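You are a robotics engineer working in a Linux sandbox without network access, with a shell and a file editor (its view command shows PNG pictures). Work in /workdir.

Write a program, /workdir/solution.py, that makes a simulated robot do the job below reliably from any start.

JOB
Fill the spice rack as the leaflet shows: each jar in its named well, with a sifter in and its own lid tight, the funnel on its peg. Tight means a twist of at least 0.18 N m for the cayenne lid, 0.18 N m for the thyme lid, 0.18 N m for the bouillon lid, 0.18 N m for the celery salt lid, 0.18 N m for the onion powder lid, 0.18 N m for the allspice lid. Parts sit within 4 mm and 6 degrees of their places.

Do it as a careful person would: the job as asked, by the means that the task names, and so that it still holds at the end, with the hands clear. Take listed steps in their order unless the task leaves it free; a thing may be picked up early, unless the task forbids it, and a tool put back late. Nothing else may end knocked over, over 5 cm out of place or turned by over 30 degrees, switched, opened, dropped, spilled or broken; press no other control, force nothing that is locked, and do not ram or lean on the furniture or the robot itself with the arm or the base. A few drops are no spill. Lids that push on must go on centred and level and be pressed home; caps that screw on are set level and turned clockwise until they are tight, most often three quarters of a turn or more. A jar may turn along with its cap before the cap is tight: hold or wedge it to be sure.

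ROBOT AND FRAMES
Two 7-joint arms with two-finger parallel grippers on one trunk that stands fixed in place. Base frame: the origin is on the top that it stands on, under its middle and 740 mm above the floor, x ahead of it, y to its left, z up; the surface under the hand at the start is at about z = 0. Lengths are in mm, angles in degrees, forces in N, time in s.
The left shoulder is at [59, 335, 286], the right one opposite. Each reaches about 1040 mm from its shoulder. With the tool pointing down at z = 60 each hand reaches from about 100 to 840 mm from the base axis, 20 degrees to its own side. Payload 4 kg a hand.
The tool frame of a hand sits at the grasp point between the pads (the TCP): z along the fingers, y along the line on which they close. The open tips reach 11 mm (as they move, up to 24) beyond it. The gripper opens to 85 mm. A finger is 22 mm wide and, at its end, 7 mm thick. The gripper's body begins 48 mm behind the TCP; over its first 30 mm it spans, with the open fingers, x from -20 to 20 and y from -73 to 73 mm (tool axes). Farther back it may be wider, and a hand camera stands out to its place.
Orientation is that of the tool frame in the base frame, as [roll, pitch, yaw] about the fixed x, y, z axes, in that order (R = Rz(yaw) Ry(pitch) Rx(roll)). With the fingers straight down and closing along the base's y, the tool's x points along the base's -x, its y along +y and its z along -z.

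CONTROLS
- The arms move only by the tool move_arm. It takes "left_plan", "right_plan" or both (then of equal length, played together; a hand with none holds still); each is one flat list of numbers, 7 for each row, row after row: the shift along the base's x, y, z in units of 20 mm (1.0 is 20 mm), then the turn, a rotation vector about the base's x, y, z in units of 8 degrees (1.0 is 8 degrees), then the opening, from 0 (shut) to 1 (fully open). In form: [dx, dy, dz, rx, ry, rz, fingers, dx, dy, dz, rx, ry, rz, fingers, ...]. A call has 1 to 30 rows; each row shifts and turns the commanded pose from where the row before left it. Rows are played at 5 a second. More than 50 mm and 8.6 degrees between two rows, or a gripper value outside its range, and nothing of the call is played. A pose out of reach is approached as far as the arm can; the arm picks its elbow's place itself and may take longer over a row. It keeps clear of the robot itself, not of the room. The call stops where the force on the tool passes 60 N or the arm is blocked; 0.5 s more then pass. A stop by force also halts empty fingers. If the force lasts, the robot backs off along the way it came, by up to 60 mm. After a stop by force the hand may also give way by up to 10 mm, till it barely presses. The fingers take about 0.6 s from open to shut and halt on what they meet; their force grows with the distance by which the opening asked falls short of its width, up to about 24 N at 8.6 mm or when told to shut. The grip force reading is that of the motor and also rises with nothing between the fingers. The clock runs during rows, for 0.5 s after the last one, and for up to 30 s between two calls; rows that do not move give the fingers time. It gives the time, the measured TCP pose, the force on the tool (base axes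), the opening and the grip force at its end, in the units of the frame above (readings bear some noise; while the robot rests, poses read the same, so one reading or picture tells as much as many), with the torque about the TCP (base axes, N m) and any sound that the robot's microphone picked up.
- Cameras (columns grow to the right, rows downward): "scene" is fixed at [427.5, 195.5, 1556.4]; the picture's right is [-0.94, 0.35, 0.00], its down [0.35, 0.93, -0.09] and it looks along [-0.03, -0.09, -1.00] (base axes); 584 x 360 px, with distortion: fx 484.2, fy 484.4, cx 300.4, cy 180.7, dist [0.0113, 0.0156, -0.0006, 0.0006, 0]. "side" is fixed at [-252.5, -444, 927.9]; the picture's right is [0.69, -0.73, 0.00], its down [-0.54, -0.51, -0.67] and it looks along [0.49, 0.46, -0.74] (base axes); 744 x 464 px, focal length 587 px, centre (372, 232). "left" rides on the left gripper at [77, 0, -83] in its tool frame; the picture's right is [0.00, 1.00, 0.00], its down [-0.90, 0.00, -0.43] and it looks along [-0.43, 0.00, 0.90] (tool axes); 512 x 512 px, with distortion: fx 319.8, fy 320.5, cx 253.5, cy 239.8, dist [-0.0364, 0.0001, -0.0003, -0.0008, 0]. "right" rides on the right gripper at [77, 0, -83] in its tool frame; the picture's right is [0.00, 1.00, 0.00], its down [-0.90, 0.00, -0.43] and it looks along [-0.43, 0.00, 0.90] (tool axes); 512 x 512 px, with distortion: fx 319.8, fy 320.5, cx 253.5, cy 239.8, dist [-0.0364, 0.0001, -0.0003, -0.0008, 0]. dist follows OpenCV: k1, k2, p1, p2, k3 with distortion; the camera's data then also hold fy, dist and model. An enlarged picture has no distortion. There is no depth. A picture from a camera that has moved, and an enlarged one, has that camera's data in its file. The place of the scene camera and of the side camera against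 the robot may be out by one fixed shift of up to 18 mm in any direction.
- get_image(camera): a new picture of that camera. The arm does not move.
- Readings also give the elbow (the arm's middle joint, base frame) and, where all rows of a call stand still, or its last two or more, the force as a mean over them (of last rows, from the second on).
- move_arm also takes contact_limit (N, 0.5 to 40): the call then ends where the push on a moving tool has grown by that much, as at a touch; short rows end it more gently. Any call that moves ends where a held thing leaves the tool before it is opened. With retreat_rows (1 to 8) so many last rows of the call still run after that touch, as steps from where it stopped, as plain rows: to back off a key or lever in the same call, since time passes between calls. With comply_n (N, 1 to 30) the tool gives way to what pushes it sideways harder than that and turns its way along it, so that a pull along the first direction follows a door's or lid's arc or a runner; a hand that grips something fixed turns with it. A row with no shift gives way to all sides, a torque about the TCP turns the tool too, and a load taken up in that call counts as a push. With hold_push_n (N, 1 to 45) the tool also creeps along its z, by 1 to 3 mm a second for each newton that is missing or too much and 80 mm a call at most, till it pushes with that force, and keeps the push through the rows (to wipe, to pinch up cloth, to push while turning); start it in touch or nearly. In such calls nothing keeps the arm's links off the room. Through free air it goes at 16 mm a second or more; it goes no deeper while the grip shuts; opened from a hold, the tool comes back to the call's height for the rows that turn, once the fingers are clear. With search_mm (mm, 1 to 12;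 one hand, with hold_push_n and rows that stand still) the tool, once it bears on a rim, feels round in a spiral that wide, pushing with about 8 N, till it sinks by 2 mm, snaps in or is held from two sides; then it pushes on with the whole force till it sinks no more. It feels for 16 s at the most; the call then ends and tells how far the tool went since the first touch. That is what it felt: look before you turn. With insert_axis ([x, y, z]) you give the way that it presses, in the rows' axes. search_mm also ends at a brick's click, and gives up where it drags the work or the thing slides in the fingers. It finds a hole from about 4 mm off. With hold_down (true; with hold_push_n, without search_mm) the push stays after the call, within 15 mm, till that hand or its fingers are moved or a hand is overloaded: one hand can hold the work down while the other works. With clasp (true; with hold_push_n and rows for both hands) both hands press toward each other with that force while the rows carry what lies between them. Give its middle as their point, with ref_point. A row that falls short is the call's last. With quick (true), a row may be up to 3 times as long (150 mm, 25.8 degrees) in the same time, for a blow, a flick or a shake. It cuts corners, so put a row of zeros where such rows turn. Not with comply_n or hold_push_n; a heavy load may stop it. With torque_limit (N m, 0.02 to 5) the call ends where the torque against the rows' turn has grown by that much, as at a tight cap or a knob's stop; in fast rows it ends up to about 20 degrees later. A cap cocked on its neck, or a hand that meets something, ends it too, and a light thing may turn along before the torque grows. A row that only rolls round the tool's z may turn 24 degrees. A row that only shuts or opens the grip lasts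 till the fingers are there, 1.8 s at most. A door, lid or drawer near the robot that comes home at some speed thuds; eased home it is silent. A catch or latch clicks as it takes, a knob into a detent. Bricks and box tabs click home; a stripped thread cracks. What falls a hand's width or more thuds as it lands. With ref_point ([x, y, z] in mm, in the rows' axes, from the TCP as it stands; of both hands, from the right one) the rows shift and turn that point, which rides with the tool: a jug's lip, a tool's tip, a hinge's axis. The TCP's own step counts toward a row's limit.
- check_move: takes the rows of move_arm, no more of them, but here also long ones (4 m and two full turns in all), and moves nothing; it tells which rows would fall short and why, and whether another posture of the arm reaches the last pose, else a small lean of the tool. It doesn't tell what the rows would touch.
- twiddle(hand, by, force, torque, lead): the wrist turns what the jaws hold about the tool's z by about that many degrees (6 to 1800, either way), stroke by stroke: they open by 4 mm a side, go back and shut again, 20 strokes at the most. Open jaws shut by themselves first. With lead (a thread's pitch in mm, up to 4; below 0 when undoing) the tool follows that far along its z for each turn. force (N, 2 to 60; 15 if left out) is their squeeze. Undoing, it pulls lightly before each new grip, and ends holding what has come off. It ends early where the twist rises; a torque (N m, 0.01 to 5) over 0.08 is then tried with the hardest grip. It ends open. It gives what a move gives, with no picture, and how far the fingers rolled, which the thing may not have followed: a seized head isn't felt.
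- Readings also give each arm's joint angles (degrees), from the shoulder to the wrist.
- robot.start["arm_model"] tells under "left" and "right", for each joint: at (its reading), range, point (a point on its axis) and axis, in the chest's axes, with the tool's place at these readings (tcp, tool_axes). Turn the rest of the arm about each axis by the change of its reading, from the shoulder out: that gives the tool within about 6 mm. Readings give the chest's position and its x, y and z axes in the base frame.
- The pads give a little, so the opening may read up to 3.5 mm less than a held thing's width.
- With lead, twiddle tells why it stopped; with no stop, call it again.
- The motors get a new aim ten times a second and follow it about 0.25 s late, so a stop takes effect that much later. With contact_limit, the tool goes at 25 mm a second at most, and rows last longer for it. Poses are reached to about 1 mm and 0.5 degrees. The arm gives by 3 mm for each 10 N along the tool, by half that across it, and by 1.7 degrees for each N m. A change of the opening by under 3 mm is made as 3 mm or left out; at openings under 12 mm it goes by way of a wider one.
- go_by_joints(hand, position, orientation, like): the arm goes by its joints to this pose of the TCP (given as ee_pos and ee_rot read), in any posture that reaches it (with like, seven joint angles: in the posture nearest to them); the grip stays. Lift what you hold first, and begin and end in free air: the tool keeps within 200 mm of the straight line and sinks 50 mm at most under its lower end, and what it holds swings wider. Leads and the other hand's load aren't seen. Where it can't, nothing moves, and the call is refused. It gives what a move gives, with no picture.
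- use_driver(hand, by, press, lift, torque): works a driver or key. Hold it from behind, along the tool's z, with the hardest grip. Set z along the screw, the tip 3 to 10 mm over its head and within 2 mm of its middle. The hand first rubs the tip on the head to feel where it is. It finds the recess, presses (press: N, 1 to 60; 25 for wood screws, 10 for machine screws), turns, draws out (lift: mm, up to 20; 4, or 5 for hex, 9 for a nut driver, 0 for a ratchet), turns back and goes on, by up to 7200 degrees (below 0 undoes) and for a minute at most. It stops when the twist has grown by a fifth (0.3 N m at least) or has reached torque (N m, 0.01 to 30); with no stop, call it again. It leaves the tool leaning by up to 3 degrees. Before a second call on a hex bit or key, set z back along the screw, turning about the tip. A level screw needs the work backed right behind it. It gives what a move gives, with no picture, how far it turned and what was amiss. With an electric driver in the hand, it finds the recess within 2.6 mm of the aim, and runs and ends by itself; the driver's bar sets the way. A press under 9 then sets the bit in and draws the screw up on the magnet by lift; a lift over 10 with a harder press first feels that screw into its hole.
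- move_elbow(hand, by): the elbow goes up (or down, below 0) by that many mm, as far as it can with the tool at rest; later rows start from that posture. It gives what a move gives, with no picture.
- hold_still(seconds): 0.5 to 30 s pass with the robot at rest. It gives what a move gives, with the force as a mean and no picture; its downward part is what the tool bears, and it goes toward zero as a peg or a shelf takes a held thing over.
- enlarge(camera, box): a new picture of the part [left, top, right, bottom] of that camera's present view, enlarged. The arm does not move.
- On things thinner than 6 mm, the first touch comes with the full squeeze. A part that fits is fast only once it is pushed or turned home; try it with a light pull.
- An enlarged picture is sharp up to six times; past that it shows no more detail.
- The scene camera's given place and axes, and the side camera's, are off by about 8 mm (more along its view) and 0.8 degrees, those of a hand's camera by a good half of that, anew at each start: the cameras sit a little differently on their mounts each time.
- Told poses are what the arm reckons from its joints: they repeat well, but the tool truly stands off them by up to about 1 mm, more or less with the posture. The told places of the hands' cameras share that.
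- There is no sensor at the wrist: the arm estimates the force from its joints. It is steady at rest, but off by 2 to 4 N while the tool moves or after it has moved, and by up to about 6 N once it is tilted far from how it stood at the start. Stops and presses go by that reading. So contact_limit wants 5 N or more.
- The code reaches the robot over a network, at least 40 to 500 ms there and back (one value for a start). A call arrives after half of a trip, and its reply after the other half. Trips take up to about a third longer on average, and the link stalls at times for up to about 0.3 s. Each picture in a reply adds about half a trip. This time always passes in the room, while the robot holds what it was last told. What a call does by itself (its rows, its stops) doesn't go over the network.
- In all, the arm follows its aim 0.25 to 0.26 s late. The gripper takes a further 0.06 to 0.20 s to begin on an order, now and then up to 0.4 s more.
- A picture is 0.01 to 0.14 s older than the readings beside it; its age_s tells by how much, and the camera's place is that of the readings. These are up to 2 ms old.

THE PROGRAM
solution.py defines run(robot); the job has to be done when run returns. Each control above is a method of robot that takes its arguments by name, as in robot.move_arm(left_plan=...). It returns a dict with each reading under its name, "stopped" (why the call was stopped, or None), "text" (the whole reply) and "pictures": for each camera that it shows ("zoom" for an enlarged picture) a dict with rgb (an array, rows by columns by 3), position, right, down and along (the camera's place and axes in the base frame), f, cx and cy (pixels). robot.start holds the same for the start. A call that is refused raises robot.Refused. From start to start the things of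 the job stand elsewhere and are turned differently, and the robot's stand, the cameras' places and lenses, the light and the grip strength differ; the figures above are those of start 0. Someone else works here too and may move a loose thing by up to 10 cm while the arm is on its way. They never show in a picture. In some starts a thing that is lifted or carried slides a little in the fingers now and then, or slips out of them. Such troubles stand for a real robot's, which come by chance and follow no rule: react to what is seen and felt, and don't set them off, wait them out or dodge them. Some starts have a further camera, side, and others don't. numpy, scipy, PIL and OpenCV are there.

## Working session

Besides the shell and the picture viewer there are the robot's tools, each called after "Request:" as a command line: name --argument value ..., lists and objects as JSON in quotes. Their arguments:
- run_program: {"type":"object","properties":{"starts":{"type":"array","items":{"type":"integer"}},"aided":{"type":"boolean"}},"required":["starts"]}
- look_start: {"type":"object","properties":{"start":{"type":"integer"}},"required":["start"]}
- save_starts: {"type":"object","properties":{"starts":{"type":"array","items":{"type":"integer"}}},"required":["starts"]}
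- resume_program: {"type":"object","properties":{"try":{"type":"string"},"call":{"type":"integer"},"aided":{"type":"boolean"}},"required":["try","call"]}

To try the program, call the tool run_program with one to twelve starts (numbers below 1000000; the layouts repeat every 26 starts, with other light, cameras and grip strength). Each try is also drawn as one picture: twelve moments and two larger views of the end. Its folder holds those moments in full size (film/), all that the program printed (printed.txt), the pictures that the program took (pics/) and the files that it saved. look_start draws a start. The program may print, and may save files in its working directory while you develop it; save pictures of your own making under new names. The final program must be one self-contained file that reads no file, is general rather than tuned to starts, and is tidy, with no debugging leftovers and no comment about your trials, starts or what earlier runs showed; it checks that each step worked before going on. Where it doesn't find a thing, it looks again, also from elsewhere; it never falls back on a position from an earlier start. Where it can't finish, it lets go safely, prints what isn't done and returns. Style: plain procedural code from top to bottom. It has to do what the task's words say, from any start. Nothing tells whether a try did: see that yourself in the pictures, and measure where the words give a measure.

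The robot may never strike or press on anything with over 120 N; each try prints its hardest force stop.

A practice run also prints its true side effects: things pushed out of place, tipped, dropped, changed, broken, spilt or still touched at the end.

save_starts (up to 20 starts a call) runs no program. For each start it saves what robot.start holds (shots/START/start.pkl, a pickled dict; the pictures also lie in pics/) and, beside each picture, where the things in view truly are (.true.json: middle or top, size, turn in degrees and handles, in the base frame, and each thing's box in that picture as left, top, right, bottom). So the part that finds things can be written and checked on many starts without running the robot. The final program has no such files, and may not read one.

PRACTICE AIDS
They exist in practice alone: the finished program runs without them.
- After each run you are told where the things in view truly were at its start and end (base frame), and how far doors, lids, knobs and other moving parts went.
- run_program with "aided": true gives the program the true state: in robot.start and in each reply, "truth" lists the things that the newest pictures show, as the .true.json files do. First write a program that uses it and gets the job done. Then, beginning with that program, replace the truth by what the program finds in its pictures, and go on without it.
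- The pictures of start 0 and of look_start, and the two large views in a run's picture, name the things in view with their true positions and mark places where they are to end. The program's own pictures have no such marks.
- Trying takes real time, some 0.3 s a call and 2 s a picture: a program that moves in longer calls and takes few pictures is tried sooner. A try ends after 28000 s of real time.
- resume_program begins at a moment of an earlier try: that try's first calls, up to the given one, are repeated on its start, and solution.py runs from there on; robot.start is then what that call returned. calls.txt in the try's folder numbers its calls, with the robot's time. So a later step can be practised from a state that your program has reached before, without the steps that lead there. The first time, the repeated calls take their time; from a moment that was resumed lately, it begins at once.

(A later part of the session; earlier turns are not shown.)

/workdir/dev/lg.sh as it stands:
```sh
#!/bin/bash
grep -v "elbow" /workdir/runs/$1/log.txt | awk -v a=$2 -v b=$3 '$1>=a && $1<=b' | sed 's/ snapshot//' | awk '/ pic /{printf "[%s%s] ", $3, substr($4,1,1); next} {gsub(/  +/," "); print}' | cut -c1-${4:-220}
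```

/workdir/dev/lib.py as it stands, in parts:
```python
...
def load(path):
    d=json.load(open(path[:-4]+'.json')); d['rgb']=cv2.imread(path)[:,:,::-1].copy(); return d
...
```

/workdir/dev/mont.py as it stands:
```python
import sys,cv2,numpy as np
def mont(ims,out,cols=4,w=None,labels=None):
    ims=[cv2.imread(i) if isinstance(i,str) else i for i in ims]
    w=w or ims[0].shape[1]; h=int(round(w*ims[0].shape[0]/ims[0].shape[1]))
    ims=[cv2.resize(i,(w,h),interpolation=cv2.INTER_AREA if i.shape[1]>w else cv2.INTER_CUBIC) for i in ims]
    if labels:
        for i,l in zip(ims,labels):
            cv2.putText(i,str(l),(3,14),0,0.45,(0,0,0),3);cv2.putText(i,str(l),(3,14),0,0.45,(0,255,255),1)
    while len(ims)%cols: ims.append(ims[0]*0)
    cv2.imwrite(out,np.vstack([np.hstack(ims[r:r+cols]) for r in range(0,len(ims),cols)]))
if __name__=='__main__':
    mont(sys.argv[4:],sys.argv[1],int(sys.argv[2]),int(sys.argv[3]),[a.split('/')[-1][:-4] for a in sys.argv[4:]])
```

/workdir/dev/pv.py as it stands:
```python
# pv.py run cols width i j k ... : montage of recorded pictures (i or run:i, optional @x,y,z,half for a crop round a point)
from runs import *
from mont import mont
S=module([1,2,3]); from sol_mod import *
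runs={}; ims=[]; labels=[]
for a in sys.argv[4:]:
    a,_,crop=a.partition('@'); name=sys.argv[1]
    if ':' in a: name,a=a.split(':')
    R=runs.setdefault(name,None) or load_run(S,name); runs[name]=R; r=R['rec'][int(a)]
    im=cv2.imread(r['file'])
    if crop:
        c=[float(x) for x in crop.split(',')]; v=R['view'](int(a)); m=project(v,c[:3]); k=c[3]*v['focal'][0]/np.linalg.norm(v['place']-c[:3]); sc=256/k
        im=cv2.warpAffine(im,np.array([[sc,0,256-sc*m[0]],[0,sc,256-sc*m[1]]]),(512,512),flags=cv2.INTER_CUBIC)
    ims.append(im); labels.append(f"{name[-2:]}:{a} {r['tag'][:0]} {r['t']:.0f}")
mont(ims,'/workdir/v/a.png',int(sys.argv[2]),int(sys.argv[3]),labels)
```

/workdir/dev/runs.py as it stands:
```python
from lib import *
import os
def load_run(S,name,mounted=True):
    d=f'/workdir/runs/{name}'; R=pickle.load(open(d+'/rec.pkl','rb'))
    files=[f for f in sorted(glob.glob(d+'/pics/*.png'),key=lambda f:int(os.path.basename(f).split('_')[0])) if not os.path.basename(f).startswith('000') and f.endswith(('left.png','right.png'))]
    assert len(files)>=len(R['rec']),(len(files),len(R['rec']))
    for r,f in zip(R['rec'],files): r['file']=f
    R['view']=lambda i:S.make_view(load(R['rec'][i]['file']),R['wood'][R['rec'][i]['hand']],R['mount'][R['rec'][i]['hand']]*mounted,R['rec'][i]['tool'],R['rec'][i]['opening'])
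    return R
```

```bash
cd /workdir; dev/lg.sh 025_start22 244 310 | head -30; echo; dev/lg.sh 025_start22 820 1102 | grep -v "insert\|check\|held\|seat" | head -60
```

```text
 244.8 DROP jar cayenne [390.1 324.1 171. -49.3 0.1]
 244.8 NO TRAVEL left [393.2 89.1 189.8 367.4 0.1] at [390.1 324.1 171. -49.3 0.1] [ -8.1 14.2 -10.6 118.9 3.4 47.1 44.8]
 244.8 slipped jar [390.1 324.1 171. -49.3 0.1] 0.0
 244.8 lose jar cayenne [390.4 323.7]
[34l]  245.8 take jar cayenne left [500.1 345.1 72.1 18. 0. ] [500.1 345.1 0. 0. 0. 18. ]
[35l]  249.5 locate jar cayenne [466.6 332.4 22. 0. 90. 24. ] [-33.5 -12.7 6. ] 0.99
 249.5 grasp failed moved jar [ 0.3 -0.3 110.9 0.2 -0.6] 62.4
 251.4 take jar cayenne left [512.3 352.8 37.1 24. 0. ] [466.6 332.4 22. 0. 90. 24. ]
[36l]  252.3 locate jar cayenne [466.6 332.4 22. 0. 90. 24. ] [0. 0. 0.] 0.95
[37l]  256.3 locate jar cayenne [466.6 332.4 22. 0. 90. 24. ] [0. 0. 0.] 0.97
 261.8 NO TRAVEL left [432.9 269.8 57.7 60. -0.3] at [512. 352.8 57.9 24.3 -0.3] [ -0.9 38.3 3.3 103.9 -3.4 38.2 -18.2]
 270.8 lose jar cayenne [459.3 345.2]
[38l]  272.2 take jar cayenne left [492.6 345.9 72.1 0. 0. ] [492.6 345.9 0. 0. 0. 0. ]
[39l]  275.0 locate jar cayenne [495.2 346.8 0. 0. 0. -0.7] [ 2.6 0.8 -0.7] 0.95
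[40l]  279.1 locate jar cayenne [458.2 346.8 22. 0. 90. 0. ] [-37. 0. 0.7] 0.99
 279.1 grasp failed moved jar [ 2.1 1.4 44.9 -1. 0.4] 62.4
 281.3 take jar cayenne left [508.2 346.8 37.1 0. 0. ] [458.2 346.8 22. 0. 90. 0. ]
[41l]  282.9 locate jar cayenne [458.2 346.8 22. 0. 90. 0. ] [0. 0. 0.] 0.97
[42l]  287.1 locate jar cayenne [458.2 346.8 22. 0. 90. 0. ] [0. 0. 0.] 0.94
 293.3 NO TRAVEL left [433. 270. 57. 60. 0.4] at [508.3 347.3 56.2 0.3 0.4] [ -3.9 38. -2.5 105.3 2.9 36.3 -0.6]
 301.6 lose jar cayenne [459.3 345.6]
[43l]  302.9 take jar cayenne left [493.4 345.8 72.1 0. 0. ] [493.4 345.8 0. 0. 0. 0. ]
[44l]  305.4 locate jar cayenne [458.4 343.6 22. 0. 90. 3. ] [-34.9 -2.1 3. ] 0.99
 305.4 grasp failed moved jar [ 0.9 -0.7 110.2 -0.1 -0.3] 62.4
 307.2 take jar cayenne left [508.4 346.2 37.1 3. 0. ] [458.4 343.6 22. 0. 90. 3. ]
[45l]  308.1 locate jar cayenne [458.4 343.6 22. 0. 90. 3. ] [0. 0. 0.] 0.99

 824.5 done sifter celery salt
 824.5 take lid allspice right [ 188.2 -448.2 29.6 330. -30. ] [ 178.7 -442.7 0. 0. 0. 0. ]
[114r]  836.5 locate lid allspice [ 178.7 -443.3 0. 0. 0. 0. ] [ 0.1 -0.6 0. ] 0.26
 836.5 grasp failed not there lid [ 47.9 -28. 95.9 -359.9 -0.1] 62.1
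 839.1 lose lid allspice [ 178.7 -442.7]
[115r] [116r]  851.6 take lid allspice right [ 189.7 -442.9 29.6 0. -30. ] [ 178.7 -442.9 0. 0. 0. 0. ]
[117r]  857.2 locate lid allspice [ 179.2 -443.1 0. 0. 0. 0. ] [ 0.5 -0.2 0. ] 0.00
 857.2 grasp failed not there lid [54.8 -0.2 95.4 0. -0.4] 62.1
 859.4 lose lid allspice [ 178.7 -442.9]
[118r] [119r]  867.1 take lid allspice right [ 188.4 -437.6 29.6 30. -30. ] [ 178.9 -443.1 0. 0. 0. 0. ]
[120r]  872.1 locate lid allspice [ 179.7 -443. 0. 0. 0. 0. ] [0.8 0.2 0. ] 0.00
 872.1 grasp failed not there lid [48. 28.3 95.5 -0.2 -0.2] 62.1
 874.2 lose lid allspice [ 178.9 -443.1]
[121r] [122r] [123r]  890.5 candidate lid [ 193.3 -443.1 0. ] [ 179.3 -443.1 10.5] [ 0. -3.] 3 0.82
[124r]  900.1 candidate lid [ 193.3 -443.1 0. ] [ 179.3 -443.1 10.5] [0. 6.] 4 0.82
[125r]  905.8 candidate lid [ 193.3 -443.1 0. ] [ 179.3 -443.1 10.5] [0. 6.] 5 0.84
[126r] [127r] [128r]  943.2 candidate lid [ 193.3 -443.1 0. ] [ 181.3 -443.1 10.5] [0. 0.] 2 0.88
 943.2 candidate lid [ 165. -442.9 0. ] [ 179. -442.9 10.5] [ 0. -3.] 3 0.86
[129r]  948.6 candidate lid [ 196.2 -434.7 0. ] [ 180.2 -442.7 10.5] [ 0. -3.] 3 0.87
[130r]  955.6 candidate lid [ 191.7 -431.2 0. ] [ 179.7 -443.2 10.5] [ 0. -3.] 3 0.87
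[131r]  960.7 candidate lid [ 196.2 -434.7 0. ] [ 180.2 -442.7 10.5] [0. 6.] 4 0.82
 960.7 candidate lid [303.4 -61.1 30. ] [303.4 -53.1 52. ] [90. 0.] 2 0.55
[132r]  968.4 candidate lid [ 195.7 -430.7 0. ] [ 181.7 -442.7 10.5] [0. 6.] 4 0.60
 968.4 candidate lid [303.4 -61.1 30. ] [305.4 -65.1 52. ] [90. 6.] 3 0.74
 968.4 take lid allspice right [305.4 -65.1 67.1 186. 0. ] [295. -66.2 52. 0. 90. 6. ]
[133r]  974.0 locate lid allspice [295. -66.2 52. 0. 90. 6. ] [0. 0. 0.] 0.70
 974.0 hollow 0.14
 974.0 grasp failed moved lid [ -1.1 0.5 109.8 -0.1 -0.1] 62.1
 976.8 take lid allspice right [298. -65.9 65. 186. -30. ] [315.9 -64. 52. 0. -90. 6. ]
[134r]  981.6 locate lid allspice [315.9 -64. 52. 0. -90. 6. ] [0. 0. 0.] 0.78
 981.6 hollow 0.42
[135r]  986.0 locate lid allspice [315.9 -64. 52. 0. -90. 6. ] [0. 0. 0.] 0.76
 986.0 hollow 0.33
 1002.3 sound heard: thud
 1002.3 NO TRAVEL right [135.1 101.4 37.8 120. 59.9] at [136.3 100.6 52.3 120.4 61.1] [ -5. 100.4 -74.9 133. -52.9 -26.9 158.4]
 1006.9 take lid allspice right [122.9 142.2 32.5 450.5 0. ] [122.9 142.2 0. 0. 0. 120.5]
[136r]  1012.5 locate lid allspice [120.1 138.3 0. 0. 0. 0. ] [ -2.8 -3.9 -120.5] 0.14
 1012.5 grasp failed not there lid [ 0.2 -0.8 110. -359.8 -0.1] 62.4
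 1014.0 lose lid allspice [122.9 142.2]
[137r] [138r] [139r]  1025.1 candidate lid [127.5 137.3 0. ] [125.5 141.3 22. ] [ 90. 120.] 3 0.70
 1025.1 take lid allspice right [125.5 141.3 37.1 120. 0. ] [130.7 132.2 22. 0. 90. 120. ]
[140r]  1029.6 locate lid allspice [130.7 132.2 22. 0. 90. 120. ] [0. 0. 0.] 0.68
 1029.6 hollow 0.00
[141r]  1033.5 locate lid allspice [130.7 132.2 22. 0. 90. 120. ] [0. 0. 0.] 0.65
 1033.5 hollow 0.00
 1049.3 lose lid allspice [120. 167.9]
[142r] [143r] [144r]  1063.2 candidate lid [122.7 172.9 0. ] [128.7 172.9 22. ] [90. 30.] 3 0.66
 1063.2 take lid allspice right [135.2 176.7 35. 30. -30. ] [119.6 167.7 22. 0. 90. 30. ]
[145r]  1067.6 locate lid allspice [119.6 167.7 22. 0. 90. 30. ] [0. 0. 0.] 0.57
 1067.6 hollow 0.00
[146r]  1071.7 locate lid allspice [119.6 167.7 22. 0. 90. 30. ] [0. 0. 0.] 0.47
 1071.7 hollow 0.17
 1087.8 NO TRAVEL right [135.1 161.3 37.7 120. 60. ] at [135.5 158.7 51.3 120.2 61.1] [ 6.8 88.7 -66.3 125.9 -23. -16.3 120.9]
 1088.6 NO TRAVEL right [135.1 131.3 37.7 120. 60. ] at [135.7 139. 38.5 119.5 60.8] [ 4.3 90.8 -64.8 128.3 -20.4 -18.1 121.1]
 1093.2 take lid allspice right [125.6 110.3 32.5 435.8 0. ] [125.6 110.3 0. 0. 0. 120.8]
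[147r]  1098.8 locate lid allspice [124.7 106.6 0. 0. 0. 0. ] [ -1. -3.7 -120.8] 0.01
 1098.8 grasp failed not there lid [ -0.1 0.2 109.9 -360.1 -0.4] 62.4
 1100.4 lose lid allspice [125.6 110.3]
[148r] 
```

```bash
cd /workdir/dev; python3 pv.py 025_start22 4 330 114 117 120 115 123@179,-443,10,80 114@179,-443,10,80 117@179,-443,10,80 120@179,-443,10,80 69 70 71 72 73 74 75 76
```

```text
(no output)
```

View /workdir/v/a.png

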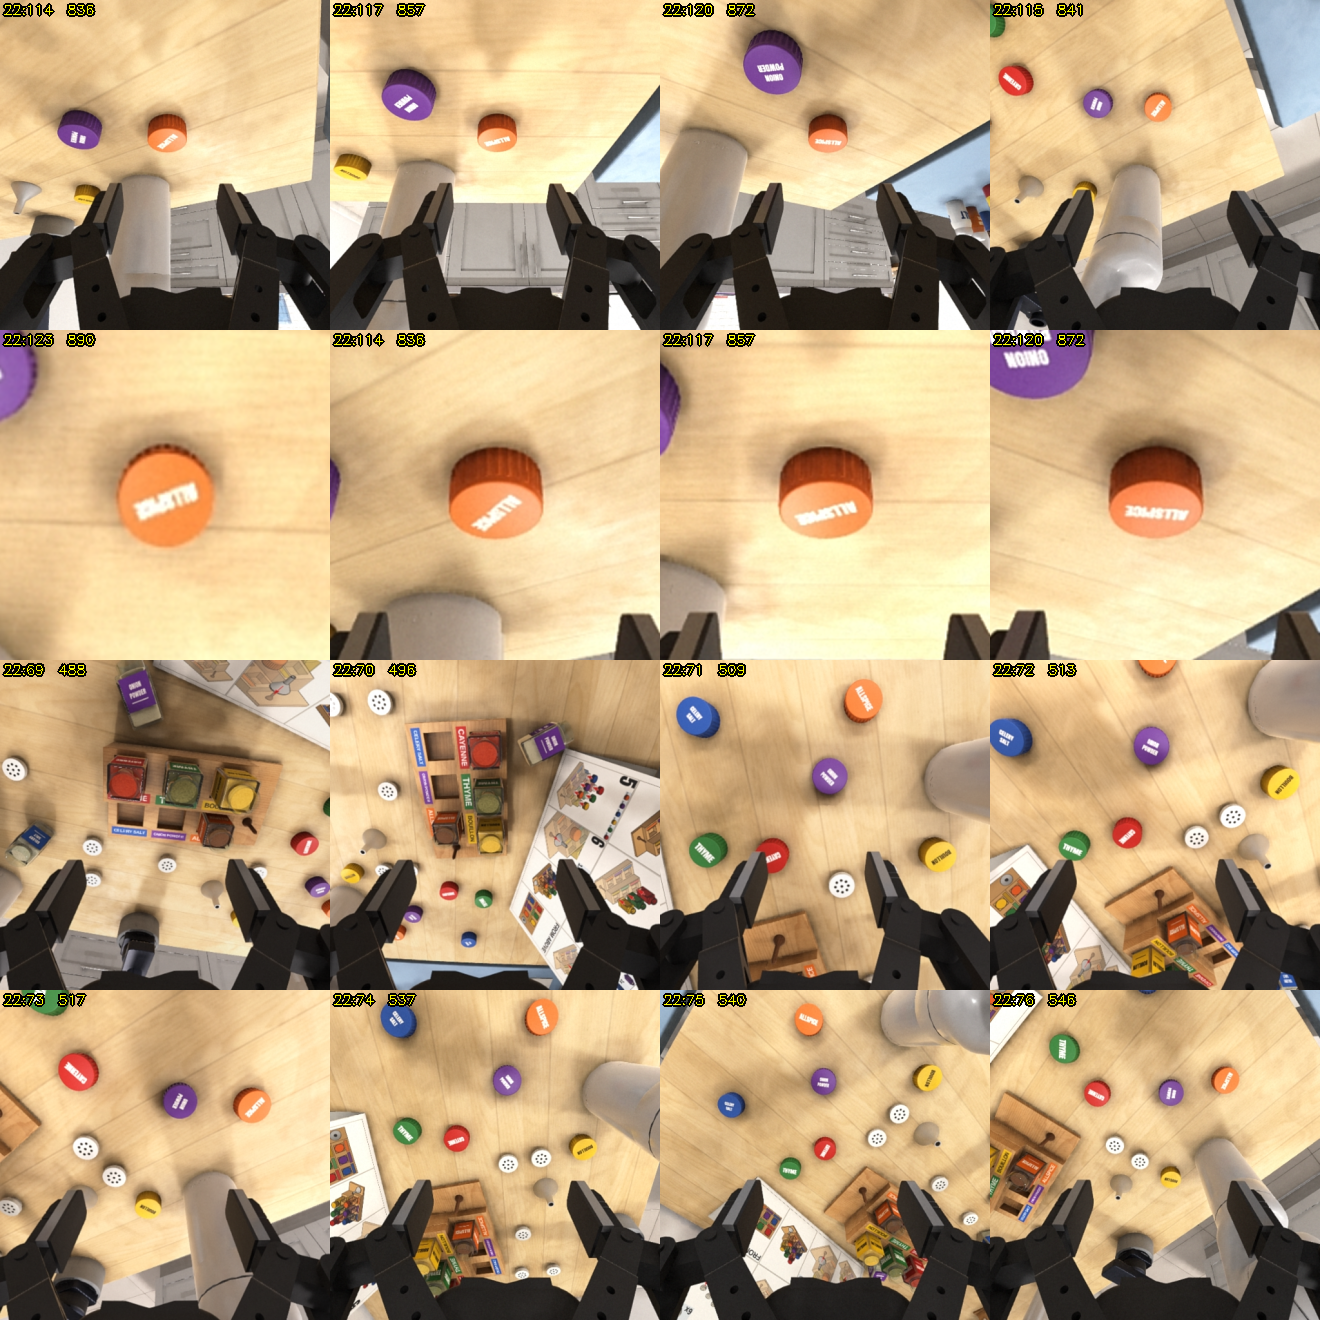

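```bash
cd /workdir/dev; cat mocktask.py; echo ------; cat mock.py; echo -----; cat runs.py; cat t4.py | head -12; cat truth.py; nproc; free -g | head -2
```

```text
from lib import *
from truth import *
from mock import Mock
import time,os
S=module();np.set_printoptions(precision=0,suppress=True,linewidth=200)
W=S.world;verbose=len(sys.argv)==2
def note(*a):
    if verbose: print(W['readings']['t'],*a)
    if a[0]=='take' and a[4][4]!=0: print('   leaned',*a[1:])
S.note=note
def bearings(n):
    st=start(n);T=truth(n);rk=[t for t in T if 'rack' in t['name']][0];rp=np.array((*rk['centre'][:2],rk['yaw']),float)
    f=f'/tmp/leaf{n}.npy'
    if not os.path.exists(f):
        vs=[S.make_view(st['pictures'][h],S.wood_colour([st['pictures'][h]]),np.zeros(6),tool_of(st['pictures'][h]),85) for h in S.HANDS]
        sc,l=S.find_leaflet(vs,rp)
        if sc<.25:
            away=rp[2]+(0 if (S.spin(rp[2])@[0,1,0])[:2]@rp[:2]>0 else 180);l=np.array([*S.placed((0,100,0),(*rp[:2],away))[:2],away])
        if os.path.exists(f'/tmp/w{n}.pkl'): l=pickle.load(open(f'/tmp/w{n}.pkl','rb'))['leaflet']
        np.save(f,l)
    S.first_views();W.update(rack=rp,leaflet=np.load(f))
    for t in T:
        if 'rack' in t['name']: continue
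        kind=t['name'].split()[-1];sp=' '.join(t['name'].split()[:-1]) if kind in('jar','lid') else None
        W['things'].append(dict(kind=kind,spice=sp,hand=None,seat=None,failed=[],pose=S.standing((*t['centre'][:2],t['yaw']))))
    if os.path.exists(f'/tmp/w{n}.pkl'): W['things']=pickle.load(open(f'/tmp/w{n}.pkl','rb'))['things']
    if n==20: W['things'].append(dict(kind='lid',spice='allspice',hand=None,seat=None,failed=[],pose=S.standing((-170,-101,0))))
    W['ground']=[t['pose'][:2] for t in W['things']]
    return True
S.snapshot=lambda h:None
S.take_note=lambda v:None
S.locate=lambda v,t:t['pose']
S.look_for=lambda *a,**k:None
S.sits=lambda h,t:True
S.holds=lambda h,k:True
S.take_aim=lambda h,t,sp:S.seat_pose(t['kind'],sp)
def insert(h,t,seat,az,n): S.slide(h,S.holding_stance(t['grip'],seat,az));return True
S.insert=insert
def tighten(h,l):
    s=S.stance_of(h);S.set_fingers(h,60);S.slide(h,s-[0,0,5,60,0]);return True
S.tighten=tighten
S.measure=lambda v,k,sp,p,d,r:(p,1)
_t=S.travel
def travel(h,g):
    ok=_t(h,g)
    if not ok: print('   NO TRAVEL',h,np.array(g),'from',S.stance_of(h),S.held(h) and S.held(h)['kind'])
    return ok
S.travel=travel
_s=S.set_down
def set_down(h,t,tk):
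    p=t['pose'][:2].copy();_s(h,t,tk);print('   relay',h,t['kind'],t['spice'],p,'->',t['pose'][:2],t['hand'])
S.set_down=set_down
_sf=S.set_fingers
def set_fingers(h,o):
    _sf(h,o)
S.set_fingers=set_fingers
_r=S.reading
CL=[None]
def reading(h,n):
    if n=='grip_width' and CL[0]: return np.array(CL[0])
    if n=='grip_width' and S.held(h): return np.array(S.GRIPS[S.held(h)['kind']][2])
    return _r(h,n)
_c=S.close_on
def close_on(h,t):
    CL[0]=S.GRIPS[t['kind']][2]; r=_c(h,t); CL[0]=None; return r
S.close_on=close_on
S.reading=reading
for n in map(int,sys.argv[1:]):
    t=time.time();m=Mock(n);S.get_bearings=lambda:bearings(n);print('== layout',n);S.run(m);print('   t',m.r['t'],'calls',m.calls,'cpu',round(time.time()-t))
------
"""kinematic stand-in for the robot, to shake out the planning code"""
import numpy as np, pickle, copy
from scipy.spatial.transform import Rotation as Rot
def wrap(a): return (a+180)%360-180
class Mock:
    class Refused(Exception): pass
    def __init__(s,n):
        s.start=pickle.load(open(f'/workdir/shots/{n}/start.pkl','rb')); s.r={k:v for k,v in s.start.items() if k!='pictures'}; s.calls=0; s.log=[]
    def _arm(s,h):
        p=np.array(s.r[h+'_ee_pos']);R=Rot.from_euler('xyz',s.r[h+'_ee_rot'],degrees=True).as_matrix()
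        S=np.array([60,332 if h=='left' else -332,286.]);w=p-310*R[:,2]-S;d=np.linalg.norm(w)
        a=np.arctan2(w[2],np.hypot(*w[:2]))+np.arccos(np.clip((421**2+d*d-314**2)/(2*421*d),-1,1));th=np.arctan2(w[1],w[0])
        s.r[h+'_elbow']=(S+421*np.array([np.cos(a)*np.cos(th),np.cos(a)*np.sin(th),np.sin(a)])).tolist()
        rel=np.degrees(np.arctan2(R[1,1],R[0,1]))+90-np.degrees(th);sg=-1 if h=='left' else 1
        j=list(s.r[h+'_joint angles']);j[6]+=wrap(sg*rel-j[6]);j[2]=0;s.r[h+'_joint angles']=j
        if abs(j[6])>178 or not 240<d<735: print('MOCK limit',h,round(j[6]),round(d),p.round())
    def move_arm(s,left_plan=None,right_plan=None,**k):
        s.calls+=1
        for h,pl in(('left',left_plan),('right',right_plan)):
            if pl is None: continue
            rows=np.array(pl).reshape(-1,7);assert 1<=len(rows)<=30
            for r in rows:
                assert np.linalg.norm(r[:3])<=2.5 and np.linalg.norm(r[3:6])*8<=(8.6 if np.hypot(*r[3:5])>1e-3 else 24) and 0<=r[6]<=1,r
                s.r[h+'_ee_pos']=(np.array(s.r[h+'_ee_pos'])+20*r[:3]).tolist()
                s.r[h+'_ee_rot']=(Rot.from_rotvec(8*r[3:6],degrees=True)*Rot.from_euler('xyz',s.r[h+'_ee_rot'],degrees=True)).as_euler('xyz',degrees=True).tolist()
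                s.r[h+'_grip_width']=85*r[6];s._arm(h)
        s.r['t']=round(s.r['t']+len(rows)*.2+.7,1);return dict(s.r,pictures={})
    def __getattr__(s,n):
        def f(**k):
            s.calls+=1;return dict(s.r,pictures={k.get('camera'):s.start['pictures'].get(k.get('camera'))})
        return f
if __name__=='__main__':
    import runpy,sys,time;t=time.time();m=Mock(int(sys.argv[1]));runpy.run_path('/workdir/solution.py')['run'](m);print(m.calls,'calls',time.time()-t)
-----
from lib import *
import os
def load_run(S,name,mounted=True):
    d=f'/workdir/runs/{name}'; R=pickle.load(open(d+'/rec.pkl','rb'))
    files=[f for f in sorted(glob.glob(d+'/pics/*.png'),key=lambda f:int(os.path.basename(f).split('_')[0])) if not os.path.basename(f).startswith('000') and f.endswith(('left.png','right.png'))]
    assert len(files)>=len(R['rec']),(len(files),len(R['rec']))
    for r,f in zip(R['rec'],files): r['file']=f
    R['view']=lambda i:S.make_view(load(R['rec'][i]['file']),R['wood'][R['rec'][i]['hand']],R['mount'][R['rec'][i]['hand']]*mounted,R['rec'][i]['tool'],R['rec'][i]['opening'])
    return R
from runs import *
from mont import mont
S=module([1,2,3,4,5]);np.set_printoptions(precision=2,suppress=True,linewidth=200)
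from sol_mod import *
ims=[]
def show(v,shape,pose,label,crop=True,size=500):
    c=project(v,posed(shape[:,0],pose));m=(c.max(0)+c.min(0))/2;k=max(np.ptp(c,axis=0).max()*.62,50)
    if not crop: m=np.array([256,256.]);k=256
    sc=size/(2*k)
    M=np.array([[sc,0,size/2-sc*m[0]],[0,sc,size/2-sc*m[1]]])
    im=cv2.warpAffine(np.clip(v['rgb']*(0.55+0.45*v['open'][...,None]),0,255).astype(np.uint8)[:,:,::-1].copy(),M,(size,size),flags=cv2.INTER_CUBIC)
    e=find_edges(v,shape,pose,1.5); ok=(e[2]>.04)&(abs(edge_misses(v,shape,pose,e))<1.2)
import json,glob,pickle,numpy as np
def truth(s):
    out=[]
    for f in sorted(glob.glob(f'/workdir/shots/{s}/pics/*.true.json')):
        for t in json.load(open(f))['things']:
            if not any(t['name']==o['name'] and t['centre']==o['centre'] for o in out): out.append(t)
    return out
def start(s): return pickle.load(open(f'/workdir/shots/{s}/start.pkl','rb'))
2
               total        used        free      shared  buff/cache   available
Mem:               3           0           3           0           0           3
```

```bash
cd /workdir/dev; cp -r ../src ../src_bak5; python3 - <<'E'
import pickle
R=pickle.load(open('../runs/025_start4/rec.pkl','rb'))
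for i in (84,124):
    print(i,[ (t['name'],t.get('centre'),{k:v for k,v in t.items() if k not in('name','centre','box','size')}) for t in R['rec'][i]['truth']][:16])
print(R['rec'][84]['truth'][0])
E
cat ../runs/02[1-5]_start*/log.txt | grep " held " | sed 's/\[ */[/; s/[][]//g' | awk '$3=="sifter"||$3=="lid"||$3=="funnel"{k=$3; b=int($4+10.5)-10; h[k" x="b]++} END{for(k in h) print k,h[k]}' | sort | tr '\n' ';'
```

```text
84 [('spice rack', [273.0, 15.0, 31.0], {'yaw': -90.0, 'tilt': 0, 'foot_top_z': [0.0, 62.0]}), ('cayenne jar', [322.0, 117.0, 85.0], {'yaw': 90.0, 'tilt': 0, 'foot_top_z': [44.0, 126.0]}), ('jar sifter', [323.0, -23.0, 126.0], {'yaw': 45.0, 'tilt': 0, 'foot_top_z': [118.0, 133.0]}), ('thyme jar', [322.0, 48.0, 85.0], {'yaw': 0.0, 'tilt': 0, 'foot_top_z': [44.0, 126.0]}), ('jar sifter', [245.0, -24.0, 94.0], {'yaw': -155.0, 'tilt': 0, 'foot_top_z': [86.0, 101.0]}), ('bouillon jar', [323.0, -23.0, 85.0], {'yaw': 0.0, 'tilt': 0, 'foot_top_z': [44.0, 126.0]}), ('jar sifter', [322.0, 48.0, 126.0], {'yaw': -177.0, 'tilt': 0, 'foot_top_z': [118.0, 133.0]}), ('celery salt jar', [244.0, 116.0, 53.0], {'yaw': -90.0, 'tilt': 0, 'foot_top_z': [12.0, 94.0]}), ('jar sifter', [245.0, 46.0, 94.0], {'yaw': 114.0, 'tilt': 0, 'foot_top_z': [86.0, 101.0]}), ('onion powder jar', [244.0, 46.0, 53.0], {'yaw': 90.0, 'tilt': 0, 'foot_top_z': [12.0, 94.0]}), ('jar sifter', [322.0, 117.0, 126.0], {'yaw': -16.0, 'tilt': 0, 'foot_top_z': [118.0, 133.0]}), ('allspice jar', [245.0, -24.0, 53.0], {'yaw': 90.0, 'tilt': 0, 'foot_top_z': [12.0, 94.0]}), ('jar sifter', [244.0, 117.0, 94.0], {'yaw': -72.0, 'tilt': 0, 'foot_top_z': [86.0, 101.0]}), ('spice funnel', [89.0, 171.0, 25.0], {'yaw': -86.0, 'tilt': 0, 'foot_top_z': [0.0, 50.0]}), ('cayenne lid', [119.0, -212.0, 11.0], {'yaw':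 139.0, 'tilt': 0, 'foot_top_z': [0.0, 21.0]}), ('thyme lid', [392.0, -195.0, 11.0], {'yaw': 170.0, 'tilt': 0, 'foot_top_z': [0.0, 21.0]})]
124 [('spice rack', [273.0, 15.0, 31.0], {'yaw': -90.0, 'tilt': 0, 'foot_top_z': [0.0, 62.0]}), ('cayenne jar', [322.0, 117.0, 85.0], {'yaw': 90.0, 'tilt': 0, 'foot_top_z': [44.0, 126.0]}), ('jar sifter', [322.0, -23.0, 125.0], {'yaw': 46.0, 'tilt': 0, 'foot_top_z': [118.0, 133.0]}), ('thyme jar', [322.0, 48.0, 85.0], {'yaw': 1.0, 'tilt': 0, 'foot_top_z': [44.0, 126.0]}), ('jar sifter', [245.0, -24.0, 94.0], {'yaw': -155.0, 'tilt': 0, 'foot_top_z': [86.0, 101.0]}), ('bouillon jar', [322.0, -23.0, 85.0], {'yaw': 2.0, 'tilt': 0, 'foot_top_z': [44.0, 126.0]}), ('jar sifter', [322.0, 48.0, 125.0], {'yaw': -176.0, 'tilt': 0, 'foot_top_z': [118.0, 133.0]}), ('celery salt jar', [244.0, 117.0, 53.0], {'yaw': -88.0, 'tilt': 0, 'foot_top_z': [12.0, 94.0]}), ('jar sifter', [244.0, 47.0, 93.0], {'yaw': 116.0, 'tilt': 0, 'foot_top_z': [86.0, 101.0]}), ('onion powder jar', [244.0, 47.0, 53.0], {'yaw': 91.0, 'tilt': 0, 'foot_top_z': [12.0, 94.0]}), ('jar sifter', [322.0, 117.0, 126.0], {'yaw': -16.0, 'tilt': 0, 'foot_top_z': [118.0, 133.0]}), ('allspice jar', [245.0, -24.0, 53.0], {'yaw': 90.0, 'tilt': 0, 'foot_top_z': [12.0, 94.0]}), ('jar sifter', [244.0, 117.0, 93.0], {'yaw': -70.0, 'tilt': 0, 'foot_top_z': [86.0, 101.0]}), ('spice funnel', [89.0, 171.0, 25.0], {'yaw': -86.0, 'tilt': 0, 'foot_top_z': [0.0, 50.0]}), ('cayenne lid', [311.0, -236.0, 23.0], {'yaw': -58.0, 'tilt': 90, 'foot_top_z': [-1.0, 47.0]}), ('thyme lid', [322.0, 48.0, 126.0], {'yaw': -180.0, 'tilt': 0, 'foot_top_z': [116.0, 137.0]})]
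{'name': 'spice rack', 'centre': [273.0, 15.0, 31.0], 'size': [280.0, 160.0, 62.0], 'yaw': -90.0, 'tilt': 0, 'foot_top_z': [0.0, 62.0]}
funnel x=-1 7;funnel x=-2 2;funnel x=-3 3;funnel x=-4 2;funnel x=0 47;funnel x=1 15;funnel x=2 2;lid x=-1 36;lid x=-2 4;lid x=0 136;lid x=1 31;lid x=2 1;lid x=3 1;sifter x=-1 40;sifter x=0 108;sifter x=1 23;sifter x=2 1;
```

```bash
cd /workdir/dev; P=@243,-93,40,80; Q=@473,-242,15,80; B=@394,150,52,110; python3 pv.py 025_start4 5 270 83$P 84$P 85$P 86$P 87$P 025_start13:94$Q 025_start13:95$Q 025_start13:96$Q 025_start15:24$B 025_start15:25$B 025_start18:53@415,99,70,80 025_start18:54@415,99,70,80 025_start18:55@415,99,70,80 025_start20:62@385,84,70,80 025_start20:63@385,84,70,80 025_start20:64@385,84,70,80 025_start22:34@500,345,22,90 025_start22:39@495,346,22,90 025_start22:40@495,346,22,90 025_start22:43@495,346,22,90
```

```text
(no output)
```

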